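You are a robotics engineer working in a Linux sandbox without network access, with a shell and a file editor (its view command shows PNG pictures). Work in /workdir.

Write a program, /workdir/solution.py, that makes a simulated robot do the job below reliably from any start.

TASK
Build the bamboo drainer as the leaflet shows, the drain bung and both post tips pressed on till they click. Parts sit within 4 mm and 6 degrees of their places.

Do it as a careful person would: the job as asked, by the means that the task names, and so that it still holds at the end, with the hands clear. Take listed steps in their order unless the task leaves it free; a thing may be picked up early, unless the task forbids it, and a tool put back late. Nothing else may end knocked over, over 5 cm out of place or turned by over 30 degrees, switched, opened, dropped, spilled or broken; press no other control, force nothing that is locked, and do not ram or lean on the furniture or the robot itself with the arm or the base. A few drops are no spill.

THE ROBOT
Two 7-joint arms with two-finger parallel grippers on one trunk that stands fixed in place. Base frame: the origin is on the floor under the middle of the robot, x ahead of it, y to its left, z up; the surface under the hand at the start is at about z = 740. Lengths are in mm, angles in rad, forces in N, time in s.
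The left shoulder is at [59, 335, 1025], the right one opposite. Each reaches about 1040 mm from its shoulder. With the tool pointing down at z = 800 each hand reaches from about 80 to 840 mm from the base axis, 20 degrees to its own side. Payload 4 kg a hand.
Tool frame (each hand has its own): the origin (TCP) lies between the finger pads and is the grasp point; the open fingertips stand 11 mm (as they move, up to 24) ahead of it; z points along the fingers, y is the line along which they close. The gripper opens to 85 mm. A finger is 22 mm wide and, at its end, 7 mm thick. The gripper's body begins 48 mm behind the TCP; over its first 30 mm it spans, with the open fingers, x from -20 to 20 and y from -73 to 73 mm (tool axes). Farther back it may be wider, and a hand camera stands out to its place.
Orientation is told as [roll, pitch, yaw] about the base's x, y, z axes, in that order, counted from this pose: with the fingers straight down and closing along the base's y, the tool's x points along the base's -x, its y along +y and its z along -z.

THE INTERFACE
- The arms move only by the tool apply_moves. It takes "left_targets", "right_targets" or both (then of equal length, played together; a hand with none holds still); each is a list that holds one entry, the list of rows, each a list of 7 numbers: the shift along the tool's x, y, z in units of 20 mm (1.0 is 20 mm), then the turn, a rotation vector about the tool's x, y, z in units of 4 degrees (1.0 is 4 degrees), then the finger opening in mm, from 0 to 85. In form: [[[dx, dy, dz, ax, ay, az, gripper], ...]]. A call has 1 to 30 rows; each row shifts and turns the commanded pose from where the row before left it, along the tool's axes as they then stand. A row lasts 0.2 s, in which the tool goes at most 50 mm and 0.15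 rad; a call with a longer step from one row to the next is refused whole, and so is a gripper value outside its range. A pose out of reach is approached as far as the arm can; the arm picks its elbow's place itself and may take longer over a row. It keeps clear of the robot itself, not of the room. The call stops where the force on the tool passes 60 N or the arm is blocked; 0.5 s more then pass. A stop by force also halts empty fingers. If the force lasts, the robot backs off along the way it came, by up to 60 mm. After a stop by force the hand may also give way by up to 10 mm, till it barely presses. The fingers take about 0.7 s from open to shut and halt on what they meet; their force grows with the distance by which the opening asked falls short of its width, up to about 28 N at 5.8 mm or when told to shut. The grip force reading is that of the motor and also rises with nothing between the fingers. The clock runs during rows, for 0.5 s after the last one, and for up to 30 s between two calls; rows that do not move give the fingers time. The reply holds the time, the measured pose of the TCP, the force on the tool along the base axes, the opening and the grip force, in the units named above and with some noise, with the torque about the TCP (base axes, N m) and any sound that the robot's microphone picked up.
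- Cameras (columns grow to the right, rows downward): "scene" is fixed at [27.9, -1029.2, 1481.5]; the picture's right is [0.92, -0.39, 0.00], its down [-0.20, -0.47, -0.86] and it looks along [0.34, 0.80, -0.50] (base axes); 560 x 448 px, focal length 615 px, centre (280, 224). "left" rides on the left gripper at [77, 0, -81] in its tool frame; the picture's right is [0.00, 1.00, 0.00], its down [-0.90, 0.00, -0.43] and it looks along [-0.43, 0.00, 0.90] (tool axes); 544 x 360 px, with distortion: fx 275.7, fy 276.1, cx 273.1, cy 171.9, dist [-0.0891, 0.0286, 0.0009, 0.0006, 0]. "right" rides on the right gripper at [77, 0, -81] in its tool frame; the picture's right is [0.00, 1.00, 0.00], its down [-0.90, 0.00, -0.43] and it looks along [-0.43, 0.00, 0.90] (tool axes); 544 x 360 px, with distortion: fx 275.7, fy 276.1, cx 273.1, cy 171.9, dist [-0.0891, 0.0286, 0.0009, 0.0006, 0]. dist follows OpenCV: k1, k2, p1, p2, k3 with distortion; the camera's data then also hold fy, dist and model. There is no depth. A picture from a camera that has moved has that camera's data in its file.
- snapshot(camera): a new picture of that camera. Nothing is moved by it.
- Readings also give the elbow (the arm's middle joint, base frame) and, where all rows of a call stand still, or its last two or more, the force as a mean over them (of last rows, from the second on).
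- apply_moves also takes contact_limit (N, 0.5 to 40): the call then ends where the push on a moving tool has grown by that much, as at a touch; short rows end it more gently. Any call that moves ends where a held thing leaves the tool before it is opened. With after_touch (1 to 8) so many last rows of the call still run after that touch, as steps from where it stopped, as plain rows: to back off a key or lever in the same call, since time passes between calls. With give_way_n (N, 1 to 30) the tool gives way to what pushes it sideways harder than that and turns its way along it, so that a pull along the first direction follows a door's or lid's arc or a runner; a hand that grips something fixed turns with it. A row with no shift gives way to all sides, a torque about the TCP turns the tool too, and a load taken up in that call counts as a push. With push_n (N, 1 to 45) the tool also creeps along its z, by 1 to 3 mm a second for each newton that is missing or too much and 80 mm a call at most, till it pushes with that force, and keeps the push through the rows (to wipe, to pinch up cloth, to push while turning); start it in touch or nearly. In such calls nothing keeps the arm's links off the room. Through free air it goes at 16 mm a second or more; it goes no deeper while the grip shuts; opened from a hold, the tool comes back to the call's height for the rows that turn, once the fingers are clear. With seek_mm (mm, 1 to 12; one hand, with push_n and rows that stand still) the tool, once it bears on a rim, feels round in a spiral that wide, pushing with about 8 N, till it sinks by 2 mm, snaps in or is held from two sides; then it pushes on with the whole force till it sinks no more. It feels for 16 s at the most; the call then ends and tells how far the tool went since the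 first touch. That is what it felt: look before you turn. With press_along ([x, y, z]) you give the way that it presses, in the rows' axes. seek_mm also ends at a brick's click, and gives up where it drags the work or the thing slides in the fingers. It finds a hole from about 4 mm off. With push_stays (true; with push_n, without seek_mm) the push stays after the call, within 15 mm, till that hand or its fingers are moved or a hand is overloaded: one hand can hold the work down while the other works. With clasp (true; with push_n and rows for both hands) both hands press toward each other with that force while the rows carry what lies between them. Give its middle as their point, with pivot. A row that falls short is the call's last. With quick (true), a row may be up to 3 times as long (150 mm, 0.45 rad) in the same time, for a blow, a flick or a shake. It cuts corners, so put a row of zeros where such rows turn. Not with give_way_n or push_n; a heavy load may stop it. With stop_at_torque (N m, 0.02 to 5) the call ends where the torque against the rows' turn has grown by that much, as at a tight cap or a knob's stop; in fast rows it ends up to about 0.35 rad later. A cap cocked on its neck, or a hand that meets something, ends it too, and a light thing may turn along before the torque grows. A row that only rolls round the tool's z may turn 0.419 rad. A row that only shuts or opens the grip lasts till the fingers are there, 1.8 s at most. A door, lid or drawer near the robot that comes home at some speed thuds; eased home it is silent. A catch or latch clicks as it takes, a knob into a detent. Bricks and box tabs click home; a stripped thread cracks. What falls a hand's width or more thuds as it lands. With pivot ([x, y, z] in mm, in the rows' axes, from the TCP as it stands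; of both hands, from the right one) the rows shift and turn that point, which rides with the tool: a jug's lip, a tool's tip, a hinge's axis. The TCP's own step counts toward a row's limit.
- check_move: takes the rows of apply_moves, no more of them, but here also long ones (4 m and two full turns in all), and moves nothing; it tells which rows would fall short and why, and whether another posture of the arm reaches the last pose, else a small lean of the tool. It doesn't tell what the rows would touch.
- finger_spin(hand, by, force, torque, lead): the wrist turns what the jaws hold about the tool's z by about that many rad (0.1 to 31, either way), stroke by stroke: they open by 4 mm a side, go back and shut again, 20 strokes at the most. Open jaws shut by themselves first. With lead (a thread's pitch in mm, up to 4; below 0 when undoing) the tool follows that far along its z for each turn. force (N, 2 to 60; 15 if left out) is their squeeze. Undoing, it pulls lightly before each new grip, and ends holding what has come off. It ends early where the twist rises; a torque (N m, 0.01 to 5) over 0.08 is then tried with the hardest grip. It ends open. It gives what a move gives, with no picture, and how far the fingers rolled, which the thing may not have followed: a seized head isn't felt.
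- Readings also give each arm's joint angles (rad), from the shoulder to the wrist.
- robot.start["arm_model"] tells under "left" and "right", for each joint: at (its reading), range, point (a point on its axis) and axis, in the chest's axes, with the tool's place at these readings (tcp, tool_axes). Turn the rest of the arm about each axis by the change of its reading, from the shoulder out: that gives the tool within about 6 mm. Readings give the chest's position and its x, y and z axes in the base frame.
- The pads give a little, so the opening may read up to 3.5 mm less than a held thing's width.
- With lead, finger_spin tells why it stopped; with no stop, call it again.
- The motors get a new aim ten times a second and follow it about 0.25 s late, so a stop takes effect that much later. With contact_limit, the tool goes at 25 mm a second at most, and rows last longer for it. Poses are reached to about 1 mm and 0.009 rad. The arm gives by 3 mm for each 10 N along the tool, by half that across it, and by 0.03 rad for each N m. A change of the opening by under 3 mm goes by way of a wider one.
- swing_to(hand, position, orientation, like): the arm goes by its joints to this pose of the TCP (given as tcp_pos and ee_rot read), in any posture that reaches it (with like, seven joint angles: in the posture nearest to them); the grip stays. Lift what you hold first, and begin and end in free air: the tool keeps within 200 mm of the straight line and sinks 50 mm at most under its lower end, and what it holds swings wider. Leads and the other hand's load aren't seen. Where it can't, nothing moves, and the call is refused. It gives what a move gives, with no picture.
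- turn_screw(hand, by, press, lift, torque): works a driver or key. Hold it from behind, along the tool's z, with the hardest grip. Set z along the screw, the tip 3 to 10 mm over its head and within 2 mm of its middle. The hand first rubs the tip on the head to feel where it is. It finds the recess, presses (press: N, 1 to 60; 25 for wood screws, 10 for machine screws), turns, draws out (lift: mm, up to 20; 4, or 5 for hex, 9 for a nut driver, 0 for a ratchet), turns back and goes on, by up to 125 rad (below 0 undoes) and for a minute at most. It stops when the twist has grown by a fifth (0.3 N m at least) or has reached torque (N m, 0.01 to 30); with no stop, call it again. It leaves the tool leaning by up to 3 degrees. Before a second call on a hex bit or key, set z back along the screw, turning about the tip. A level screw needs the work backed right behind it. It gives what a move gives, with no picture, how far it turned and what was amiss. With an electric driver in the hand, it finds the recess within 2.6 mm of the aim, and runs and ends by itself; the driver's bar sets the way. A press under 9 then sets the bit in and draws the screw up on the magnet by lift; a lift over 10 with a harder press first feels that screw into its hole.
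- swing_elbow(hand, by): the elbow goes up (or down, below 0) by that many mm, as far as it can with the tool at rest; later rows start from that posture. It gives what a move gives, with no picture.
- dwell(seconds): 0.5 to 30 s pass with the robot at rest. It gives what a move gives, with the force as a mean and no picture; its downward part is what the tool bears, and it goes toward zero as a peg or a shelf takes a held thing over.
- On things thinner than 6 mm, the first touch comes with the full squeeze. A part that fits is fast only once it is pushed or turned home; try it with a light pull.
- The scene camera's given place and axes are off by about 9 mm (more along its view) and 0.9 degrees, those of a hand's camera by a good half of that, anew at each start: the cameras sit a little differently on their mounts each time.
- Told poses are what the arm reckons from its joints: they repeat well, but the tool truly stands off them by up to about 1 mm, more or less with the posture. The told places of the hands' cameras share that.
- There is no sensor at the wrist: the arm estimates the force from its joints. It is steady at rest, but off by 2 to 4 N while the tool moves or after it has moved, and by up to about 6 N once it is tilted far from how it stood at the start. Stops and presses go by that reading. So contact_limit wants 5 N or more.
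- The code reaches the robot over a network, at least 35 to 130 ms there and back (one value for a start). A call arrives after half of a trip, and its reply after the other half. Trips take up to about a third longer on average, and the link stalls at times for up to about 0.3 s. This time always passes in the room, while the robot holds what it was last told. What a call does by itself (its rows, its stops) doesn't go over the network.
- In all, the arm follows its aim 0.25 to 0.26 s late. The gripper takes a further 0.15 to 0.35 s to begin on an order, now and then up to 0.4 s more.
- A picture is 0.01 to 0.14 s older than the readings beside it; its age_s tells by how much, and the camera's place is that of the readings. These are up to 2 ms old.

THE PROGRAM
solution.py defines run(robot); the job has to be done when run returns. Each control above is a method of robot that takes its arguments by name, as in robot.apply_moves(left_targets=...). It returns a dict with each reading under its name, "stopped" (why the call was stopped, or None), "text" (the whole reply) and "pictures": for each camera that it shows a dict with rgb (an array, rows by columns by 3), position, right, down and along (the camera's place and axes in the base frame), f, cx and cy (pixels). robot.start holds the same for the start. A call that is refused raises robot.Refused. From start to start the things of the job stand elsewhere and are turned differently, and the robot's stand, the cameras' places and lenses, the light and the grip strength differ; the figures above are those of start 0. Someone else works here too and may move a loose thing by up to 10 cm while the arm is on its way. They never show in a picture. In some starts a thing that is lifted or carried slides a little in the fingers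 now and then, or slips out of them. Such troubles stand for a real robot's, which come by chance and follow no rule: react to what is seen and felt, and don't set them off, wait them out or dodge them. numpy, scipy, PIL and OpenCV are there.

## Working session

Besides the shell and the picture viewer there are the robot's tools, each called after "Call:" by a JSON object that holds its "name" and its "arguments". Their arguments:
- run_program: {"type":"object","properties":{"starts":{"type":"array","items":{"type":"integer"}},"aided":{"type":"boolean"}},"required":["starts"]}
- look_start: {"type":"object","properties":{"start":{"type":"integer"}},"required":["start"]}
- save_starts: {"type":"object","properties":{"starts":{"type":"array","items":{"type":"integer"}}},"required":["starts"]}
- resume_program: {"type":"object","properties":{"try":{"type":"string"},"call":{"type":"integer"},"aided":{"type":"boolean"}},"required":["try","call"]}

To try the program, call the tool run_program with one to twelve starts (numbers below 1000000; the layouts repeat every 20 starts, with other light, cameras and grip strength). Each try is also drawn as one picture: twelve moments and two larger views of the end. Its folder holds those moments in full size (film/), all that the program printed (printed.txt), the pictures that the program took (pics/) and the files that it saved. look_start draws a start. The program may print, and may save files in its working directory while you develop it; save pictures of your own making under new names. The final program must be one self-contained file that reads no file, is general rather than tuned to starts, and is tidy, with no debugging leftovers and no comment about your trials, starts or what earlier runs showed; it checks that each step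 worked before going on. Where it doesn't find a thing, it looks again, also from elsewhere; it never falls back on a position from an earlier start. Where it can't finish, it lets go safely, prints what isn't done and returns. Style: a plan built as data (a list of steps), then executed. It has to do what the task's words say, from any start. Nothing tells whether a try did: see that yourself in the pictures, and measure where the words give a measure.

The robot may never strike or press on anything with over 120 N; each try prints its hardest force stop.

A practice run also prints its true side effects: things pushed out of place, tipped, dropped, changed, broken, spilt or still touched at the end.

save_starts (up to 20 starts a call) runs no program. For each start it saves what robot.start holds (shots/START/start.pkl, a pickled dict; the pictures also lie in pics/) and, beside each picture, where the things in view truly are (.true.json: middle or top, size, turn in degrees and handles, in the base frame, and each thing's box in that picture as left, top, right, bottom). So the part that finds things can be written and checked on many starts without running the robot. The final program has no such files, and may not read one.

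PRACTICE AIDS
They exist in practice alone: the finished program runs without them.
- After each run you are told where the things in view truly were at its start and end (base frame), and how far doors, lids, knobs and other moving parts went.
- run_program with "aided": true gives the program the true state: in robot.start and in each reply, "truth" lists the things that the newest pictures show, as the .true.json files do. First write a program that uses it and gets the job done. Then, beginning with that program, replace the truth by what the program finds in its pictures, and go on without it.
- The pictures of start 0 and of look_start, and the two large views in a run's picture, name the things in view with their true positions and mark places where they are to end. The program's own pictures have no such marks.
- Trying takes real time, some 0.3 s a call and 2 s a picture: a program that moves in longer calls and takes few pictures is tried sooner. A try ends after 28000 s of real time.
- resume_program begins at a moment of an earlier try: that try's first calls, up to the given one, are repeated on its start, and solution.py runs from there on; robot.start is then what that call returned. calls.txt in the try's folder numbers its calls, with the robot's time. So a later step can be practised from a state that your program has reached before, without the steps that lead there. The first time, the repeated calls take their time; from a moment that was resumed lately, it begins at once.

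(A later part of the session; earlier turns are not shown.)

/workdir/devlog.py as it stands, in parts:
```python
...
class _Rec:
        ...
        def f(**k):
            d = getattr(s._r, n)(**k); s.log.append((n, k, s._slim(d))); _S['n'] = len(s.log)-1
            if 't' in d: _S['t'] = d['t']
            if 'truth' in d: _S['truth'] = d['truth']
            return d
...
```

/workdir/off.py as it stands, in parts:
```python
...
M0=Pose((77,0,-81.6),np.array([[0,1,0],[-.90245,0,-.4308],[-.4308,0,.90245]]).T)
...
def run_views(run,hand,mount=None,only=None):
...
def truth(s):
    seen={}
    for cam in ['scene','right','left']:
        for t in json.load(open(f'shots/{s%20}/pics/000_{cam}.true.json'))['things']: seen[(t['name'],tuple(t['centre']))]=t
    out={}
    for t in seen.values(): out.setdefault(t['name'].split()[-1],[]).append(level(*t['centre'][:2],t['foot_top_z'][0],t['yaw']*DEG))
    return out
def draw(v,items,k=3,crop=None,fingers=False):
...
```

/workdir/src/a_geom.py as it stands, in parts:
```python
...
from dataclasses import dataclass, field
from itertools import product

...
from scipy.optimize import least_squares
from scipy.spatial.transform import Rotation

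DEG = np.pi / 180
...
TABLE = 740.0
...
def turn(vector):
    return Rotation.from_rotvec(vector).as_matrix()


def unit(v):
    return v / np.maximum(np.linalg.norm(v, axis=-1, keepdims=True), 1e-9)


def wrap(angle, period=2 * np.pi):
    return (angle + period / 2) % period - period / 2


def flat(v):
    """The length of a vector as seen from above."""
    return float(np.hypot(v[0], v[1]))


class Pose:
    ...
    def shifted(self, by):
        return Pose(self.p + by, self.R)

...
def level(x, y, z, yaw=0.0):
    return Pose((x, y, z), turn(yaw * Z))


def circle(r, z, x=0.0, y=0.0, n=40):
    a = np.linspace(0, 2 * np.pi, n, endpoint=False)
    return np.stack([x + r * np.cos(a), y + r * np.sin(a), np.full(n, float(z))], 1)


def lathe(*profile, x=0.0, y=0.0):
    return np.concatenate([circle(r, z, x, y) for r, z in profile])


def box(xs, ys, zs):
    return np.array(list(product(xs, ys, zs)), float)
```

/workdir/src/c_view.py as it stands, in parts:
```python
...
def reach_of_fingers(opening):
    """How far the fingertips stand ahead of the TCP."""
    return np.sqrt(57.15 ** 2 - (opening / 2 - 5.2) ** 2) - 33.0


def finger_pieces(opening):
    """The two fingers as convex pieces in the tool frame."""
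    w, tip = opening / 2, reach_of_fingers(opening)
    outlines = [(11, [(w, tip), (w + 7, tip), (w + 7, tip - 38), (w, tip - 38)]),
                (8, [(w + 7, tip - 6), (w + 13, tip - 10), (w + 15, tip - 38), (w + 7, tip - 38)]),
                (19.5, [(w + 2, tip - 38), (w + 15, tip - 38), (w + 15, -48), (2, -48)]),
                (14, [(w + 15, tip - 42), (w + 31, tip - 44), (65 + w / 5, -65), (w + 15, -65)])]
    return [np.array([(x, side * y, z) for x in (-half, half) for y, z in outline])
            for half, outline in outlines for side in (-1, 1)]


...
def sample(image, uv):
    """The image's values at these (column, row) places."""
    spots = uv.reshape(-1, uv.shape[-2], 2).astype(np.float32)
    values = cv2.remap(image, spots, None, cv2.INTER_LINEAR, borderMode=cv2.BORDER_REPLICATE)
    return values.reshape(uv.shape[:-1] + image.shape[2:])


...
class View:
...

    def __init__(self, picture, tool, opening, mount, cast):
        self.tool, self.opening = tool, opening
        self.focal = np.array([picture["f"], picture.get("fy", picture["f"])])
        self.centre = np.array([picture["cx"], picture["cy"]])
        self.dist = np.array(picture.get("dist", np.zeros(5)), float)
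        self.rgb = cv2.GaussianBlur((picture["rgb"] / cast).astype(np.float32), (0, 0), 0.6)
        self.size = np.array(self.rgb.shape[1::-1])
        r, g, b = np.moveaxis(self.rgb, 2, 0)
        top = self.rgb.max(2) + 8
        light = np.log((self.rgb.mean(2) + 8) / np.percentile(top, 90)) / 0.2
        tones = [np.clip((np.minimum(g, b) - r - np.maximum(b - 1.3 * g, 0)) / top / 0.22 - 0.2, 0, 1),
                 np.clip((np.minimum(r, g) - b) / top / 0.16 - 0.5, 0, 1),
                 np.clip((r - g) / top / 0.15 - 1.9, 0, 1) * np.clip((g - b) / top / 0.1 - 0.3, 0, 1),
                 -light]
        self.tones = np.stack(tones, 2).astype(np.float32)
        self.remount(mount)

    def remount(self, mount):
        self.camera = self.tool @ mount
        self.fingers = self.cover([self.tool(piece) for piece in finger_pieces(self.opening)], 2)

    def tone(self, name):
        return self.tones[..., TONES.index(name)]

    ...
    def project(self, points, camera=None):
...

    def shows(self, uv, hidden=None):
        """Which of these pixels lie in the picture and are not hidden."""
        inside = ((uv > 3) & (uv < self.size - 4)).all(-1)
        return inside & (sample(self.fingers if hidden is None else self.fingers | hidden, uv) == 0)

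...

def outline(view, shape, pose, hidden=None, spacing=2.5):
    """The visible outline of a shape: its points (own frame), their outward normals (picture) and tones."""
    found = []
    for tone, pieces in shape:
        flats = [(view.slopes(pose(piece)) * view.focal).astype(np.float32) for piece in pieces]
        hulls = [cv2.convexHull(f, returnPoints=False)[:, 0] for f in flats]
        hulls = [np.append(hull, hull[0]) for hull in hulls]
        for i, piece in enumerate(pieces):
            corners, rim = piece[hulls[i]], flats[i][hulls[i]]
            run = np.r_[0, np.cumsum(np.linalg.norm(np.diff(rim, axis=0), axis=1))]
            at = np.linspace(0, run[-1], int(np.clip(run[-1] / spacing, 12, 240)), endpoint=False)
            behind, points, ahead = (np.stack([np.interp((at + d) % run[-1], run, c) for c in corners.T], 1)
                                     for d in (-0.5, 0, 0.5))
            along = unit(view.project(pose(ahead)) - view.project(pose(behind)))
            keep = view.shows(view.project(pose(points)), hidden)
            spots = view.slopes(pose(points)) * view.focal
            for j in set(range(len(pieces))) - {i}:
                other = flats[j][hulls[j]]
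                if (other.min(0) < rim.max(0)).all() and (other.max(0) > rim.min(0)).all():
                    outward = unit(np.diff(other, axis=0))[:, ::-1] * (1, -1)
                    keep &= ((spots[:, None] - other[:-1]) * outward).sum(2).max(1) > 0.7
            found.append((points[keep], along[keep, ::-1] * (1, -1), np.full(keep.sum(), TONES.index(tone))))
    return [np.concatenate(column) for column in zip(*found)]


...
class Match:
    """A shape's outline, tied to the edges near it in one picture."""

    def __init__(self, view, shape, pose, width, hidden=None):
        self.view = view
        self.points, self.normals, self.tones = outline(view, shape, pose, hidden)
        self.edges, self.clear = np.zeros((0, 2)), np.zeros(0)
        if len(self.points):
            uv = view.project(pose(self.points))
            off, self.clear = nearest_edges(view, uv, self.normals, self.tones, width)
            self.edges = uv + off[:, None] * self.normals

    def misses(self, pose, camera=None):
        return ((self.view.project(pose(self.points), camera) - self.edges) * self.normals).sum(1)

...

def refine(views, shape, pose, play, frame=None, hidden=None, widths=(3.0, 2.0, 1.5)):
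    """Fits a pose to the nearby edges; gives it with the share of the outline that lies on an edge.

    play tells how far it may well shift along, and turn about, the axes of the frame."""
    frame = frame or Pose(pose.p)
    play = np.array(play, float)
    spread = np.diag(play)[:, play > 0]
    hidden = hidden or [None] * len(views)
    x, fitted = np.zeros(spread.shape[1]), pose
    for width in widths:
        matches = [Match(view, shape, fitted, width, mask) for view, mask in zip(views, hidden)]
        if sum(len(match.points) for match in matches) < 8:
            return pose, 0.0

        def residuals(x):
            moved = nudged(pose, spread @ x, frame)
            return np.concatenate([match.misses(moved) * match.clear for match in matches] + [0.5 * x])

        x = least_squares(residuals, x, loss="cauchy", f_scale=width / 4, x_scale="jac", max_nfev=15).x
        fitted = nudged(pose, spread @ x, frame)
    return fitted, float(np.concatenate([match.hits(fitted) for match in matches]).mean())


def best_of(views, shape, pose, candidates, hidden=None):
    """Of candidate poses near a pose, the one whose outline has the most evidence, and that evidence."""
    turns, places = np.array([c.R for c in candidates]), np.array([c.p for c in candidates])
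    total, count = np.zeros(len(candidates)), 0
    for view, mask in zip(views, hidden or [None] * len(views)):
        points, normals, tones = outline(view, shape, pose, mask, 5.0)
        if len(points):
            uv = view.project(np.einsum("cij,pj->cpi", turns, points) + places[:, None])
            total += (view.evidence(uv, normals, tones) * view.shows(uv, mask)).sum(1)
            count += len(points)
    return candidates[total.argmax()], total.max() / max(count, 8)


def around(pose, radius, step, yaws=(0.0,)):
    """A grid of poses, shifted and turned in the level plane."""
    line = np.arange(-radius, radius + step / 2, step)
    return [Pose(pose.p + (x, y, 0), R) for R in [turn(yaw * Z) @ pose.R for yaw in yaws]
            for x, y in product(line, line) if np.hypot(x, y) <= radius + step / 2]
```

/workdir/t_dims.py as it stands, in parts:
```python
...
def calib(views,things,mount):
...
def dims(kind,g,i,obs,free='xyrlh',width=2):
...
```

View /workdir/tmp/a.png

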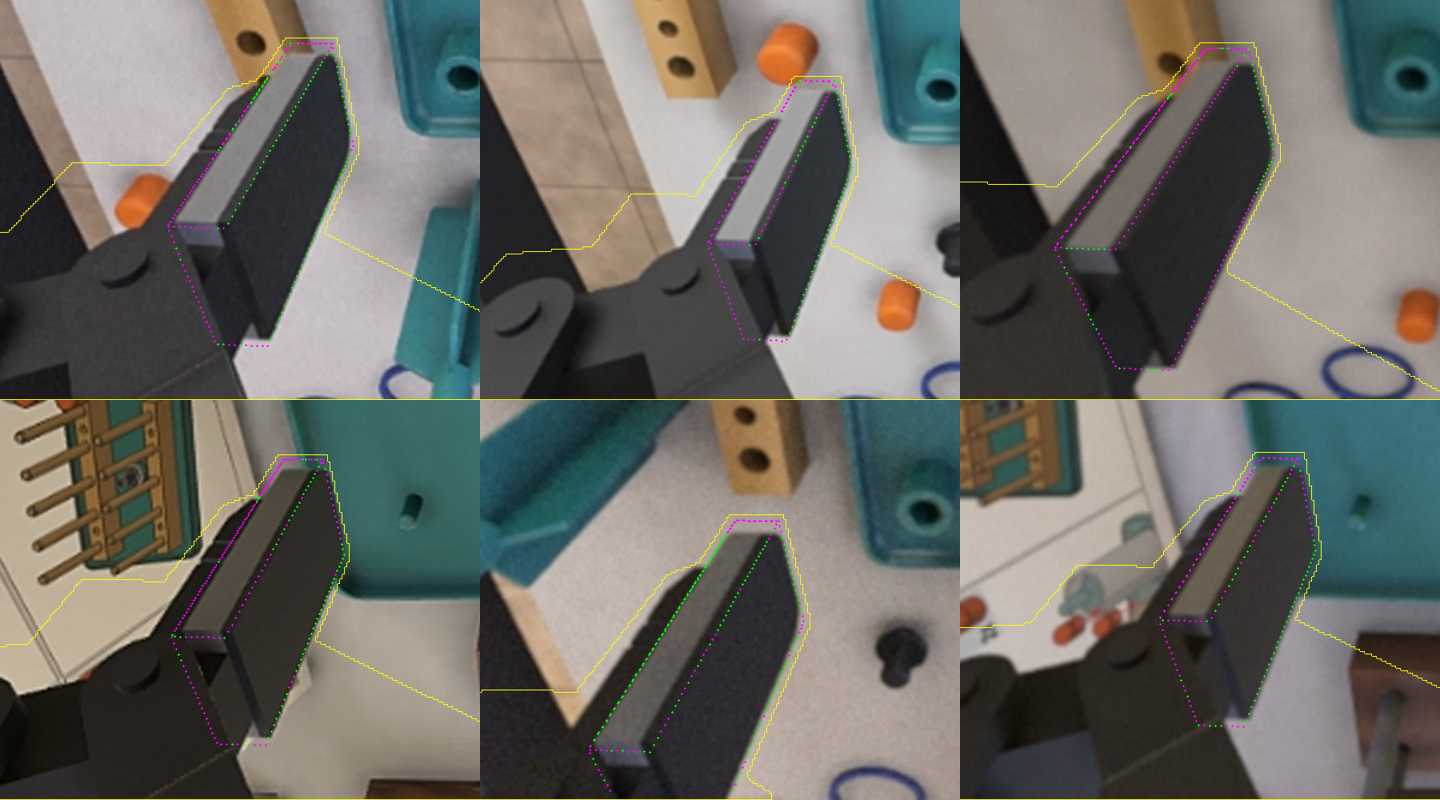

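```bash
cd /workdir
python3 - <<'EOF'
import re
s=open('src/a_geom.py').read()
s=s.replace("from scipy.spatial.transform","from scipy.spatial import ConvexHull, cKDTree\nfrom scipy.spatial.transform")
s=s.replace("from itertools import product","from functools import lru_cache\nfrom itertools import product")
s+='''

def filled(pieces, spacing):
    """Points that fill these convex pieces."""
    clouds = []
    for piece in pieces:
        lines = [np.linspace(a, b, int(np.ceil((b - a) / spacing)) + 1) for a, b in zip(piece.min(0), piece.max(0))]
        grid = np.stack(np.meshgrid(*lines), -1).reshape(-1, 3)
        faces = np.unique(ConvexHull(piece).equations.round(5), axis=0)
        heights = grid @ faces[:, :3].T + faces[:, 3]
        outside = np.maximum(heights.max(1), 0)
        clouds.append((grid - outside[:, None] * faces[heights.argmax(1), :3])[outside < spacing / 2])
    return np.concatenate(clouds)


class Clutter:
    """Things that may be in the way of the hand or of a sight line."""

    def __init__(self, clouds):
        self.tree = cKDTree(np.concatenate([np.zeros((1, 3))] + clouds), balanced_tree=False)

    def gaps(self, points, limit):
        return np.minimum(self.tree.query(points, distance_upper_bound=limit)[0], limit)

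    def hides(self, eye, points):
        trail = points[:, None] + unit(eye - points)[:, None] * np.arange(6, 170, 4.0)[:, None]
        return (self.gaps(trail, 3.2) < 3.2).any(1)
'''
open('src/a_geom.py','w').write(s)

s=open('src/c_view.py').read()
s=s.replace("(19.5, [(w + 2, tip - 38), (w + 15, tip - 38), (w + 15, -48), (2, -48)]),","(19.5, [(w + 2, tip - 40), (w + 15, tip - 39), (19, -78), (6, -74)]),")
s=s.replace("(14, [(w + 15, tip - 42), (w + 31, tip - 44), (65 + w / 5, -65), (w + 15, -65)])]","(14, [(w + 15, tip - 42), (w + 30, tip - 46), (64 + w / 5, -68), (w + 15, -75)])]")
s=s.replace("""    def __init__(self, picture, tool, opening, mount, cast):
        self.tool, self.opening = tool, opening""","""    def __init__(self, picture, tool, opening, mount, cast):
        self.tool, self.opening = tool, opening""")
s=s.replace('''    def shows(self, uv, hidden=None):
        """Which of these pixels lie in the picture and are not hidden."""
        inside = ((uv > 3) & (uv < self.size - 4)).all(-1)
        return inside & (sample(self.fingers if hidden is None else self.fingers | hidden, uv) == 0)''','''    def shows(self, uv):
        """Which of these pixels lie in the picture and beside the fingers."""
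        return ((uv > 3) & (uv < self.size - 4)).all(-1) & (sample(self.fingers, uv) == 0)''')
s=s.replace("def outline(view, shape, pose, hidden=None,","def outline(view, shape, pose, clutter=None,")
s=s.replace("keep = view.shows(view.project(pose(points)), hidden)","keep = view.shows(view.project(pose(points)))")
s=s.replace("    return [np.concatenate(column) for column in zip(*found)]","""    points, normals, tones = (np.concatenate(column) for column in zip(*found))
    keep = ~clutter.hides(view.camera.p, pose(points)) if clutter else slice(None)
    return points[keep], normals[keep], tones[keep]""")
s=s.replace("width, hidden=None):","width, clutter=None):").replace("outline(view, shape, pose, hidden)","outline(view, shape, pose, clutter)")
s=s.replace("frame=None, hidden=None,","frame=None, clutter=None,").replace("    hidden = hidden or [None] * len(views)\n","").replace("Match(view, shape, fitted, width, mask) for view, mask in zip(views, hidden)","Match(view, shape, fitted, width, clutter) for view in views")
s=s.replace("candidates, hidden=None):","candidates, clutter=None):").replace("for view, mask in zip(views, hidden or [None] * len(views)):","for view in views:").replace("pose, mask, 5.0)","pose, clutter, 5.0)").replace("view.shows(uv, mask)","view.shows(uv)")
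open('src/c_view.py','w').write(s)
EOF
cat > src/b_kit.py <<'EOF'


# ---------------------------------------------------------------- the kit

FLOOR = 5.0
DRAIN = (-35.0, 0.0)
RING = (108.0, 57.0)
SOCKETS = [(108.0, -11.0), (108.0, -67.0)]
RAIL_SEATS = [(-35.0, 55.0), (-35.0, -55.0)]
STUD_HOLES = [-60.0, 60.0]
PEG_HOLES = [80.0, 40.0, 0.0, -40.0, -80.0]
RACK_SLOTS = ([("peg", (x, y, 5)) for x in (63, 21, -21, -63, -105) for y in (-22, 22)]
              + [("post", (105, y, 5)) for y in (-22, 22)])


def vane(axis):
    across = np.cross(Z, axis)
    return np.array([s * r * axis + t * across + z * Z
                     for r, z in ((25.5, 0), (25.5, 80), (7, 88)) for s in (-1, 1) for t in (-1.5, 1.5)])


def on_leaflet(ys, heights, depths=(0,)):
    return box(depths, ys, heights) @ turn(30 * DEG * Y).T


# A shape is a list of (tone, convex pieces), with its foot at z = 0. The first entry is the thing's
# body; the others are marks on it. The tone tells the inside of the outline from the outside.
SHAPES = {
    "base": [
        ("teal", [np.concatenate([lathe((12, 4), (12, 12), x=x, y=y) for x in (-138, 138) for y in (-88, 88)])]),
        ("dark", [circle(6.25, 27, *at) for at in SOCKETS] + [circle(8.4, 12, *DRAIN), circle(29.7, 17, *RING)]),
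        ("light", [circle(10.9, 27, *at) for at in SOCKETS] + [circle(12.8, 12, *DRAIN), circle(33, 17, *RING)]),
        ("any", [lathe((3.7, FLOOR), (3.7, 20), x=x + along, y=y) for x, y in RAIL_SEATS for along in STUD_HOLES])],
    "rail": [
        ("wood", [box((-97, 97), (-12, 12), (0, 22))]),
        ("dark", [circle(5.95, 22, x) for x in PEG_HOLES] + [circle(4.15, 22, x) for x in STUD_HOLES])],
    "peg": [("wood", [lathe((5, 0), (6, 1), (6, 89), (5, 90))])],
    "post": [("any", [lathe((5, 0), (6, 1), (6, 124), (5, 125))])],
    "tip": [("orange", [lathe((11, 0), (11, 18), (9, 20))])],
    "bung": [("dark", [lathe((8, 0), (8, 7)), lathe((13, 7), (13, 11)), lathe((7, 11), (7, 26))])],
    "cup": [("any", [lathe((29.3, 0), (29.3, 88))]), ("dark", [circle(26.3, 88)]), ("any", [circle(29.3, 88)])],
    "divider": [("teal", [vane(X), vane(Y), lathe((7.5, 84), (7.5, 108))])],
    "rack": [("dark", [box((-130, 130), (-42, 42), (0, 25))])],
    "leaflet": [("any", [on_leaflet((-210, 210), (0, 297), (0, 2))]), ("teal", [on_leaflet((-180, -78), (12, 81))])],
}


@lru_cache(None)
def bulk(kind):
    """Points that fill a thing of this kind."""
    pieces = SHAPES[kind][0][1]
    if kind == "base":
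        pieces = ([box((-148, 148), (-98, 98), (FLOOR - 0.5, FLOOR)), lathe((12.8, FLOOR), (12.8, 12), x=DRAIN[0])]
                  + [box((-150, 150), (s * 96, s * 100), (FLOOR, 12)) for s in (-1, 1)]
                  + [box((s * 146, s * 150), (-100, 100), (FLOOR, 12)) for s in (-1, 1)]
                  + [lathe((11, FLOOR), (11, 27), x=x, y=y) for x, y in SOCKETS] + SHAPES[kind][3][1])
        return np.concatenate([filled(pieces, 4.0), circle(31.5, 16, *RING), circle(31.5, 11, *RING)])
    if kind == "leaflet":
        beside = [on_leaflet((210, 600), (0, 297), (0, 2)), on_leaflet((-600, -420), (0, 297), (0, 2))]
        wall = box((175, 180), (-600, 600), (0, 500))
        return np.concatenate([filled(pieces, 4.0), filled(beside + [wall], 10.0)])
    return filled(pieces, 4.0)
EOF
cat > src/d_find.py <<'EOF'


# ---------------------------------------------------------------- finding things on the table

CELL = 3.0
AREA = np.stack(np.meshgrid(np.arange(150, 880, CELL), np.arange(-620, 620, CELL), [0.0], indexing="ij"), -1)[:, :, 0]
ON_TABLE = (5, 5, 0, 0, 0, 0.2)


def from_above(views, measure, heights):
    """A map of the table: the least that a measure is at these heights over each cell, as a mean of the views."""
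    total, count = 0.0, 0.3
    for view in views:
        image = measure(view).astype(np.float32)
        spots = [view.project(AREA + (TABLE + height) * Z) for height in heights]
        seen = np.all([view.shows(uv) for uv in spots], 0)
        total, count = total + seen * np.min([sample(image, uv) for uv in spots], 0), count + seen
    return (total / count).astype(np.float32)


def band_mean(chart, inner, outer):
    """The mean of a map over a ring round each cell."""
    line = np.arange(-int(outer / CELL), int(outer / CELL) + 1) * CELL
    radius = np.hypot(*np.meshgrid(line, line))
    kernel = ((radius >= inner) & (radius <= outer)).astype(np.float32)
    return cv2.filter2D(chart, -1, kernel / kernel.sum())


def peaks(chart, floor, count, apart=24):
    chart, found = chart.copy(), []
    while len(found) < count and chart.max() > floor:
        cell = np.unravel_index(chart.argmax(), chart.shape)
        found.append(level(*AREA[cell][:2], TABLE))
        chart[np.linalg.norm(AREA - AREA[cell], axis=2) < apart] = floor
    return found


def oblongs(chart, length, width):
    """The poses of a map's patches that have about this size."""
    found = []
    for contour in cv2.findContours((chart > 0.55).astype(np.uint8), cv2.RETR_EXTERNAL, cv2.CHAIN_APPROX_NONE)[0]:
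        centre, sides, angle = cv2.minAreaRect(AREA[contour[:, 0, 1], contour[:, 0, 0], :2].astype(np.float32))
        if abs(max(sides) - length) < 0.2 * length and abs(min(sides) - width) < 0.15 * width + 12:
            found.append(level(*centre, TABLE, (angle + 90 * (sides[1] > sides[0])) * DEG))
    return found


def guess_base(views):
    chart = cv2.erode(from_above(views, lambda v: v.tone("teal"), [8]), np.ones((5, 5)))
    return oblongs(cv2.dilate(chart, np.ones((5, 5))), 300, 200), np.r_[-4:5:2, 176:185:2] * DEG


def guess_rail(views):
    chart = from_above(views, lambda v: v.tone("wood") * (1 - v.tone("orange")), [20])
    return oblongs(cv2.morphologyEx(chart, cv2.MORPH_CLOSE, np.ones((2, 2))), 194, 24), np.r_[-4:5:2] * DEG


def guess_tip(views):
    chart = from_above(views, lambda v: v.tone("orange"), [3, 18])
    return peaks(band_mean(chart, 0, 9) - band_mean(chart, 16, 21), 0.3, 5), [0]


def guess_bung(views):
    def black(view):
        return np.clip((view.tone("dark") - 3) / 2, 0, 1) * (np.ptp(view.rgb, axis=2) < 0.2 * view.rgb.max(2) + 8)

    chart = from_above(views, black, [10, 22])
    return peaks(band_mean(chart, 0, 9) - 2 * band_mean(chart, 17, 22), 0.25, 5), [0]


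def guess_cup(views):
    def bright_line(view):
        return np.clip(cv2.morphologyEx(view.tone("dark"), cv2.MORPH_BLACKHAT, np.ones((7, 7))), 0, 1)

    dark = from_above(views, lambda v: np.clip(v.tone("dark") / 5, 0, 1), [88])
    rim = band_mean(from_above(views, bright_line, [88]), 25, 31)
    return peaks(band_mean(dark, 12, 23) - band_mean(dark, 26, 31) + 2 * rim, 0.3, 5), [0]


def guess_divider(views):
    chart = from_above(views, lambda v: v.tone("teal"), [5, 35, 70, 100])
    return peaks(band_mean(chart, 0, 6) - band_mean(chart, 30, 36), 0.3, 4), np.r_[0:90:10] * DEG


def guess_leaflet(views):
    chart = from_above(views, lambda v: v.tone("teal"), [40])
    return peaks(band_mean(chart, 0, 30) - band_mean(chart, 60, 70), 0.2, 6, 15), np.r_[-8:9:2] * DEG


GUESSES = {"base": guess_base, "rail": guess_rail, "tip": guess_tip, "bung": guess_bung, "cup": guess_cup,
           "divider": guess_divider, "leaflet": guess_leaflet}


def find_standing(kind, views, clutter=None):
    """The things of this kind that stand on the table, as (pose, quality), the clearest first."""
    guesses, yaws = GUESSES[kind](views)
    found = []
    for guess in guesses:
        pose, _ = best_of(views, SHAPES[kind], guess, around(guess, 12, 3, yaws), clutter)
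        found.append(refine(views, SHAPES[kind], pose, ON_TABLE if len(yaws) > 1 else (5, 5, 0, 0, 0, 0), None, clutter))
    found.sort(key=lambda hit: -hit[1])
    return [hit for i, hit in enumerate(found) if all(flat(hit[0].p - other.p) > 15 for other, _ in found[:i])]


def find_rack(views, slots):
    """The pose of the rack, given the slots that are filled, and the quality of the fit."""
    brown = from_above(views, lambda v: (v.rgb[..., 0] > 1.15 * v.rgb[..., 1]) & (v.rgb[..., 0] > 1.2 * v.rgb[..., 2]), [25])
    wood = band_mean(from_above(views, lambda v: v.tone("wood"), [35, 60, 88]), 0, 5)
    pegs = np.array([at for kind, at in slots if kind == "peg"] or [(0, 0, 0)])
    inside = box(range(-120, 121, 30), (-35, 0, 35), [0])
    outside = np.r_[box(range(-120, 121, 30), (-54, 54), [0]), box((-140, 140), range(-40, 41, 10), [0])]
    scored = []
    for yaw in np.arange(-180, 180, 3) * DEG:
        chart = 0
        for image, points, weight in ((wood, pegs, 1), (brown, inside, 1), (brown, outside, -1)):
            for i, j, _ in np.round(level(0, 0, 0, yaw)(points) / CELL).astype(int):
                chart = chart + np.roll(image, (-i, -j), (0, 1)) * weight / len(points)
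        scored.append((chart.max(), level(*AREA.reshape(-1, 3)[chart.argmax(), :2], TABLE, yaw)))
    guess = max(scored, key=lambda entry: entry[0])[1]
    shape = SHAPES["rack"] + [(SHAPES[kind][0][0], [np.maximum(SHAPES[kind][0][1][0], (-9, -9, 20)) + at])
                              for kind, at in slots]
    pose, _ = best_of(views, shape, guess, around(guess, 6, 2, np.r_[-2:3] * DEG))
    return refine(views, shape, pose, ON_TABLE)


# ---------------------------------------------------------------- where a camera sits on its hand

def pad_faces(opening):
    tip = reach_of_fingers(opening)
    rim = [(11, tip - 37.5), (11, tip - 4), (9.8, tip - 1.2), (7, tip)]
    return [("dark", [np.array([(s * x, side * opening / 2, z) for x, z in rim for s in (-1, 1)])]) for side in (-1, 1)]


def mount_from_pads(views, mount):
    """The camera's mount, shifted so that the finger pads lie where the pictures show them."""
    for view in views:
        view.camera, view.fingers = mount, np.zeros_like(view.fingers)
    across, along = np.arange(-12, 12.1, 1.2), np.arange(-20, 20.1, 2)
    shifts = [Pose(mount.R @ shift) for shift in product(across, across, along)]
    shift, _ = best_of(views, pad_faces(views[0].opening), Pose(), shifts)
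    shift, _ = refine(views, pad_faces(views[0].opening), shift, (3, 3, 3, 0, 0, 0))
    return mount.shifted(-shift.p)


def calibrate(views, things, mount):
    """Fits the camera's mount together with the poses of things, given as (shape, pose), and the table's height."""
    shapes, poses = zip(*things)
    for width in (5.0, 3.0, 2.0, 1.5):
        marks, pads = [], []
        for view in views:
            view.remount(mount)
            marks += [(i, Match(view, shapes[i], pose, width)) for i, pose in enumerate(poses)]
            view.fingers[:] = 0
            pads.append(Match(view, pad_faces(view.opening), view.tool, width))

        def unpack(x):
            return (mount @ Pose(x[:3], turn(x[3:6] / 100)),
                    [level(*(pose.p + (dx, dy, x[6])), pose.yaw + yaw / 100)
                     for pose, (dx, dy, yaw) in zip(poses, x[7:].reshape(-1, 3))])

        def residuals(x):
            seat, moved = unpack(x)
            return np.concatenate([m.misses(moved[i], m.view.tool @ seat) * m.clear for i, m in marks]
                                  + [m.misses(m.view.tool, m.view.tool @ seat) * m.clear / 2 for m in pads] + [x / 20])

        start = np.zeros(7 + 3 * len(poses))
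        mount, poses = unpack(least_squares(residuals, start, loss="cauchy", f_scale=width / 4, max_nfev=12).x)
    return mount, poses
EOF
cat > t_dims2.py <<'EOF'
from t_dims import *
S=[]
for s in (1,4,5,11,12,15,16,17):
    for h in ('right','left'):
        vs=run_views(f'008_start{s}',h)[1:];T=truth(s)
        if abs(wrap(vs[-3].tool.yaw))>.3: continue
        SHAPES['marks']=SHAPES['base'][1:]
        m,th,e=calib(vs,[('base',T['base'][0])]+[('rail',p) for p in T['rail']],M0)
        m,th,e=calib(vs,[('marks',th[0][1])]+th[1:],m)
        t0=time.time();m1=mount_from_pads(vs[:3],M0);t1=time.time()
        m2,ps=calibrate(vs,[(SHAPES['marks'],T['base'][0])]+[(SHAPES['rail'],p) for p in T['rail']],m1)
        print(s,h,m.p,'pads',m1.p-m.p,'full',m2.p-m.p,Rotation.from_matrix(m.R.T@m2.R).as_rotvec()*100,round(ps[0].p[2],2),round(t1-t0,1),round(time.time()-t1,1))
        for v in vs: v.remount(m)
        S.append((s,h,vs,m,th))
ob=[(v,th[0][1]) for s,h,vs,m,th in S for v in vs[-6:]]
for g in (1,2):
    for i in range(4): dims('base',g,i,ob,'xyrh')
for i in range(4): dims('base',3,i,ob)
ms=[]
for s,h,vs,m,th in S:
    for v in vs[::2]:
        v.fingers[:]=0;ms.append(Match(v,pad_faces(v.opening),v.tool,3))
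def res(x): return np.concatenate([((m.view.project(m.view.tool(m.points+np.stack([np.where(m.points[:,0]>0,x[0],x[1]),np.sign(m.points[:,1])*x[2]+x[5],np.where(m.points[:,2]>-10,x[3],x[4])],1)))-m.edges)*m.normals).sum(1)*m.clear for m in ms]+[x*.5])
r=least_squares(res,np.zeros(6),loss='cauchy',f_scale=.5);print('pad dx+,dx-,dw,dtip,droot,dy',r.x,np.median(abs(r.fun[r.fun!=0])))
EOF
python3 t_dims2.py
```

```text
1 right [ 71.54  -2.   -79.51] pads [-2.35 -0.32  1.17] full [-0.07 -0.18  1.45] [0.02 0.04 0.04] 738.54 0.8 2.0
1 left [ 78.33  -1.52 -79.67] pads [-1.01  0.52  2.83] full [-0.09 -0.41  1.38] [0.02 0.11 0.05] 738.55 0.8 1.8
4 right [ 87.52   0.78 -90.66] pads [-2.98 -1.4   1.39] full [-0.02 -0.41  1.85] [0.01 0.09 0.04] 738.18 0.8 1.7
5 right [ 82.69  -4.97 -86.02] pads [-2.97 -0.53  1.5 ] full [-0.09  0.41  1.69] [ 0.03 -0.11 -0.03] 738.19 0.8 1.9
11 right [ 69.84   3.65 -74.33] pads [-2.44 -1.48 -0.78] full [ 0.01 -0.84  0.24] [-0.02  0.21  0.12] 739.94 0.9 2.1
12 right [ 76.54   0.3  -80.09] pads [-1.96  0.08  1.45] full [ 0.1  -0.46  1.32] [-0.03  0.12  0.05] 738.75 0.9 2.2
12 left [ 78.01   0.96 -83.48] pads [-2.03  0.76 -0.43] full [ 0.19 -0.5   1.25] [-0.05  0.12  0.09] 738.67 0.8 1.8
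15 right [ 74.6    1.21 -77.03] pads [-1.73  1.26  0.27] full [-0.27 -0.01  1.18] [ 0.07  0.   -0.  ] 738.78 0.8 1.9
16 right [ 78.74   1.6  -69.89] pads [-2.44 -0.5   1.32] full [-2.89 -0.09  0.63] [ 0.79 -0.01 -0.04] 738.8 0.8 2.1
17 right [ 69.41   3.62 -67.  ] pads [-1.7   0.22  1.47] full [-2.03 -0.22  0.94] [0.55 0.03 0.05] 738.76 0.8 1.8
17 left [ 79.52   0.57 -89.34] pads [-1.01  0.46  1.17] full [-0.26 -0.82  1.34] [0.06 0.21 0.12] 738.63 0.7 1.6
base dark 0 x=108.11 y=-11.05 r=6.22 h=26.72 n 1037 res 0.18
base dark 1 x=108.36 y=-67.00 r=6.23 h=26.67 n 1047 res 0.18
base dark 2 x=-34.87 y=0.33 r=8.38 h=11.35 n 1402 res 0.19
base dark 3 x=107.80 y=56.93 r=29.67 h=16.55 n 4644 res 0.20
base light 0 x=108.05 y=-11.03 r=10.89 h=27.04 n 1818 res 0.18
base light 1 x=108.22 y=-67.00 r=10.94 h=27.04 n 1842 res 0.20
base light 2 x=-34.91 y=0.30 r=12.75 h=11.72 n 2151 res 0.17
base light 3 x=107.91 y=56.95 r=33.03 h=17.20 n 5066 res 0.19
base any 0 x=-94.82 y=54.99 r=3.62 l=5.08 h=20.74 n 820 res 0.31
base any 1 x=24.93 y=55.37 r=3.50 l=4.93 h=19.54 n 890 res 0.39
base any 2 x=-94.69 y=-55.02 r=3.65 l=4.58 h=20.41 n 787 res 0.28
base any 3 x=25.16 y=-54.65 r=3.48 l=3.62 h=18.72 n 883 res 0.41
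pad dx+,dx-,dw,dtip,droot,dy [-0.11 -0.52  0.31  0.72 -0.54  0.15] 0.6054697069395506
```

```bash
cd /workdir; python3 - <<'EOF'
s=open('src/b_kit.py').read()
s=s.replace("(108.0, 57.0)","(108.0, 56.0)").replace("[(108.0, -11.0), (108.0, -67.0)]","[(108.0, -12.0), (108.0, -68.0)]")
s=s.replace("circle(6.25, 27, *at)","circle(6.25, 26.7, *at)").replace("[circle(8.4, 12, *DRAIN), circle(29.7, 17, *RING)]","[circle(8.4, 11.4, *DRAIN), circle(29.7, 16.6, *RING)]").replace("circle(12.8, 12, *DRAIN)","circle(12.8, 11.8, *DRAIN)").replace("(3.7, FLOOR), (3.7, 20)","(3.6, FLOOR), (3.6, 20.5)")
open('src/b_kit.py','w').write(s)
s=open('src/d_find.py').read()
a=s.index("def pad_faces")
s=s[:a]+'''def pad_faces(opening):
    tip = reach_of_fingers(opening) + 0.7
    rim = [(11.2, tip - 38.7), (11.2, tip - 4), (10, tip - 1.2), (7.2, tip)]
    return [("dark", [np.array([(s * x, side * (opening / 2 + 0.3), z) for x, z in rim for s in (-1, 1)])])
            for side in (-1, 1)]


def mount_from_pads(views, mount, shifts, play):
    """The camera's mount, shifted so that the finger pads lie where the pictures show them."""
    for view in views:
        view.camera, view.fingers = mount, np.zeros_like(view.fingers)
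    pads = pad_faces(views[0].opening)
    shift, _ = best_of(views, pads, Pose(), [Pose(mount.R @ shift) for shift in shifts])
    return mount.shifted(-refine(views, pads, shift, play)[0].p)


def rough_mount(views, mount):
    across, along = np.arange(-14.4, 14.5, 1.2), np.arange(-24, 24.1, 2)
    return mount_from_pads(views, mount, product(across, across, along), (3, 3, 3, 0, 0, 0))


def calibrate(views, things, mount):
    """Fits the camera's mount together with the poses of things on the table, given as (shape, pose)."""
    shapes, poses = zip(*things)
    for width in (5.0, 3.0, 2.0, 1.5):
        for view in views:
            view.remount(mount)
        marks = [(i, Match(view, shapes[i], pose, width)) for view in views for i, pose in enumerate(poses)]

        def unpack(x):
            return (Pose(mount.p + (x[0], x[1], 0), mount.R @ turn(x[3:6] / 100)),
                    [level(*(pose.p + (dx, dy, x[2])), pose.yaw + yaw / 100)
                     for pose, (dx, dy, yaw) in zip(poses, x[6:].reshape(-1, 3))])

        def residuals(x):
            seat, moved = unpack(x)
            return np.concatenate([m.misses(moved[i], m.view.tool @ seat) * m.clear for i, m in marks] + [x / 20])

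        start = np.zeros(6 + 3 * len(poses))
        mount, poses = unpack(least_squares(residuals, start, loss="cauchy", f_scale=width / 4, max_nfev=12).x)
    raised = mount_from_pads(views[::2], mount, [(0, 0, 0)], (0, 0, 3, 0, 0, 0))
    return raised, [pose.shifted((mount.p - raised.p) * Z) for pose in poses]
'''
open('src/d_find.py','w').write(s)
EOF
cat > t_find.py <<'EOF'
from off import *
import sys
ims=[];out={}
for s in (1,4,5,11,12,15,16,17):
    T=truth(s);V={};t0=time.time()
    for h in ('right','left'):
        vs=run_views(f'008_start{s}',h)[1:];n=len(vs)-6
        m=rough_mount(vs[:3],M0)
        for v in vs: v.remount(m)
        if h=='right': b=find_standing('base',vs[:n]); base=b[0][0]
        if abs(wrap(vs[-3].tool.yaw))<.3:
            m,ps=calibrate(vs,[(SHAPES['base'][1:],base)]+[(SHAPES['rail'],p) for p in T['rail']],m); print(s,h,ps[0].p-T['base'][0].p,end=' ')
            for v in vs: v.tool=v.tool.shifted((TABLE-ps[0].p[2])*Z); v.remount(m)
        V[h]=vs
    print()
    sv=V['right'][:4]+V['left'][:3]+V['right'][4:7]
    items=[];cl=[]
    for k,n in (('base',1),('leaflet',1),('rail',2),('cup',1),('divider',1),('tip',2),('bung',1)):
        t1=time.time();f=find_standing(k,sv,Clutter(cl)); items+=[(k,p) for p,q in f[:n]]; cl+=[p(bulk(k)) for p,q in f[:n]]
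        print('  ',k,' '.join('(%.0f %.0f %.0f) %.2f'%(p.p[0],p.p[1],p.yaw/DEG,q) for p,q in f[:n+1]),end=';')
    p,q=find_rack(V['left'][:3]+[V['right'][3]],RACK_SLOTS);items+=[('rack',p)]+[(k,p@Pose(at)) for k,at in RACK_SLOTS]
    print('\n   rack',p.p-np.mean([t.p for t in T['peg']+T['post']],0),round(p.yaw/DEG-T['peg'][0].yaw/DEG-90,1),round(q,2),round(time.time()-t0))
    out[s]=([(k,p.p,p.R) for k,p in items],{h:[(v.tool.p,v.tool.R,v.camera.p,v.camera.R) for v in V[h]] for h in V})
    if s in (5,17): ims+=[draw(V['right'][0],items,2)[:560],draw(V['left'][0],items,2)[:560,200:850]]
pickle.dump(out,open('tmp/found.pkl','wb'))
Image.fromarray(np.vstack([np.hstack(ims[:2]),np.hstack(ims[2:])])).save('tmp/a.png')
EOF
python3 t_find.py
```

```text
1 right [-0.29  0.58  1.1 ] 1 left [-2.65  0.15  0.12] 
   base (527 -48 90) 0.38;   leaflet (675 -296 0) 0.23 (463 -255 4) 0.18;   rail (368 -103 97) 0.97 (306 49 92) 0.86 (863 220 90) 0.20;   cup (560 -247 0) 0.79 (696 359 0) 0.43;   divider (455 -257 -5) 0.73 (448 57 45) 0.08;   tip (287 -247 0) 0.97 (463 -324 0) 0.97 (360 541 0) 0.43;   bung (591 -331 0) 0.80 (210 500 0) 0.57;
   rack [-0.34  0.62 -5.  ] 0.5 0.7 14
4 right [-3.41  2.49  0.19] 
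   base (540 55 89) 0.39;   leaflet (727 -50 -1) 0.25 (746 -29 -1) 0.21;   rail (354 37 91) 0.88;   cup (666 -172 0) 0.76 (745 472 0) 0.37;   divider (550 -166 1) 0.61 (460 146 44) 0.09;   tip (429 -218 0) 0.91 (400 -45 0) 0.86;   bung (468 -166 0) 0.76 (506 405 0) 0.36;
   rack [-0.68 -0.43 -5.  ] -0.1 0.51 12
5 right [-2.59  0.65 -0.1 ] 
   base (553 -19 90) 0.44;   leaflet (752 -49 0) 0.22 (630 -247 -8) 0.18;   rail (362 84 102) 0.92 (423 -5 90) 0.87;   cup (779 -215 0) 0.87 (743 406 0) 0.47;   divider (627 -236 55) 0.80 (466 73 64) 0.06;   tip (379 -266 0) 0.94 (406 -159 0) 0.94 (408 587 0) 0.42;   bung (468 -268 0) 0.96 (378 363 0) 0.47;
   rack [-0.39 -1.46 -5.  ] -0.4 0.69 13
11 right [-3.75 -1.07  1.03] 
   base (481 87 89) 0.37;   leaflet (643 38 0) 0.21 (524 197 1) 0.16;   rail (252 153 83) 0.97 (315 23 89) 0.86;   cup (476 -120 0) 0.52 (651 496 0) 0.43;   divider (261 -142 -17) 0.54 (881 198 -9) 0.11;   tip (397 -193 0) 0.92 (320 168 0) 0.91;   bung (596 -111 0) 0.76 (410 453 0) 0.58;
   rack [ 0.96 -0.09 -5.  ] 0.0 0.75 13
12 right [ 1.39  1.36 -0.01] 12 left [1.85 2.58 0.79] 
   base (454 9 92) 0.40;   leaflet (662 -281 -0) 0.25 (656 -266 -2) 0.22;   rail (242 -64 97) 0.96 (295 52 90) 0.90;   cup (484 -212 0) 0.71 (644 405 0) 0.42;   divider (649 -286 -12) 0.69 (365 100 60) 0.04;   tip (317 -233 0) 1.00 (310 -150 0) 1.00 (272 623 0) 0.46;   bung (367 -225 0) 0.86 (190 279 0) 0.50;
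   rack [-0.62  0.29 -5.  ] 0.0 0.66 14
15 right [-0.05 -1.74  1.37] 
   base (458 101 88) 0.40;   leaflet (632 1 6) 0.25 (662 -5 -0) 0.20;   rail (255 83 89) 0.73 (307 102 88) 0.69;   cup (535 -122 0) 0.78 (635 549 0) 0.44;   divider (284 -179 24) 0.63 (494 177 42) 0.05;   tip (665 -199 0) 0.94 (388 -107 0) 0.82;   bung (279 -82 0) 0.75 (408 449 0) 0.41;
   rack [ 0.65 -2.52 -5.  ] 0.8 0.72 12
16 right [-0.27  0.52 -1.06] 
   base (532 78 89) 0.32;   leaflet (339 31 2) 0.20 (345 -5 4) 0.19;   rail (399 73 89) 0.94 (307 155 76) 0.59;   cup (569 -120 0) 0.57 (703 499 0) 0.45;   divider (342 6 4) 0.51 (455 162 37) 0.10;   tip (512 -141 0) 0.78 (493 -189 0) 0.75 (724 545 0) 0.37;   bung (440 -128 0) 0.67 (469 451 0) 0.39;
   rack [ 2.88 -2.35 -5.  ] -0.4 0.64 12
17 right [ 0.64  0.02 -0.28] 17 left [ 0.33 -1.77 -1.76] 
   base (529 6 88) 0.41;   leaflet (422 -185 0) 0.16 (699 -142 -8) 0.16;   rail (378 41 93) 1.00 (281 44 87) 0.95;   cup (695 407 0) 0.41 (679 462 0) 0.37;   divider (427 -194 9) 0.63 (538 111 11) 0.07;   tip (567 -248 0) 1.00 (316 -156 0) 0.87 (353 621 0) 0.41;   bung (511 -222 0) 0.87 (326 360 0) 0.40;
   rack [-0.08  0.47 -5.  ] -0.2 0.67 13
```

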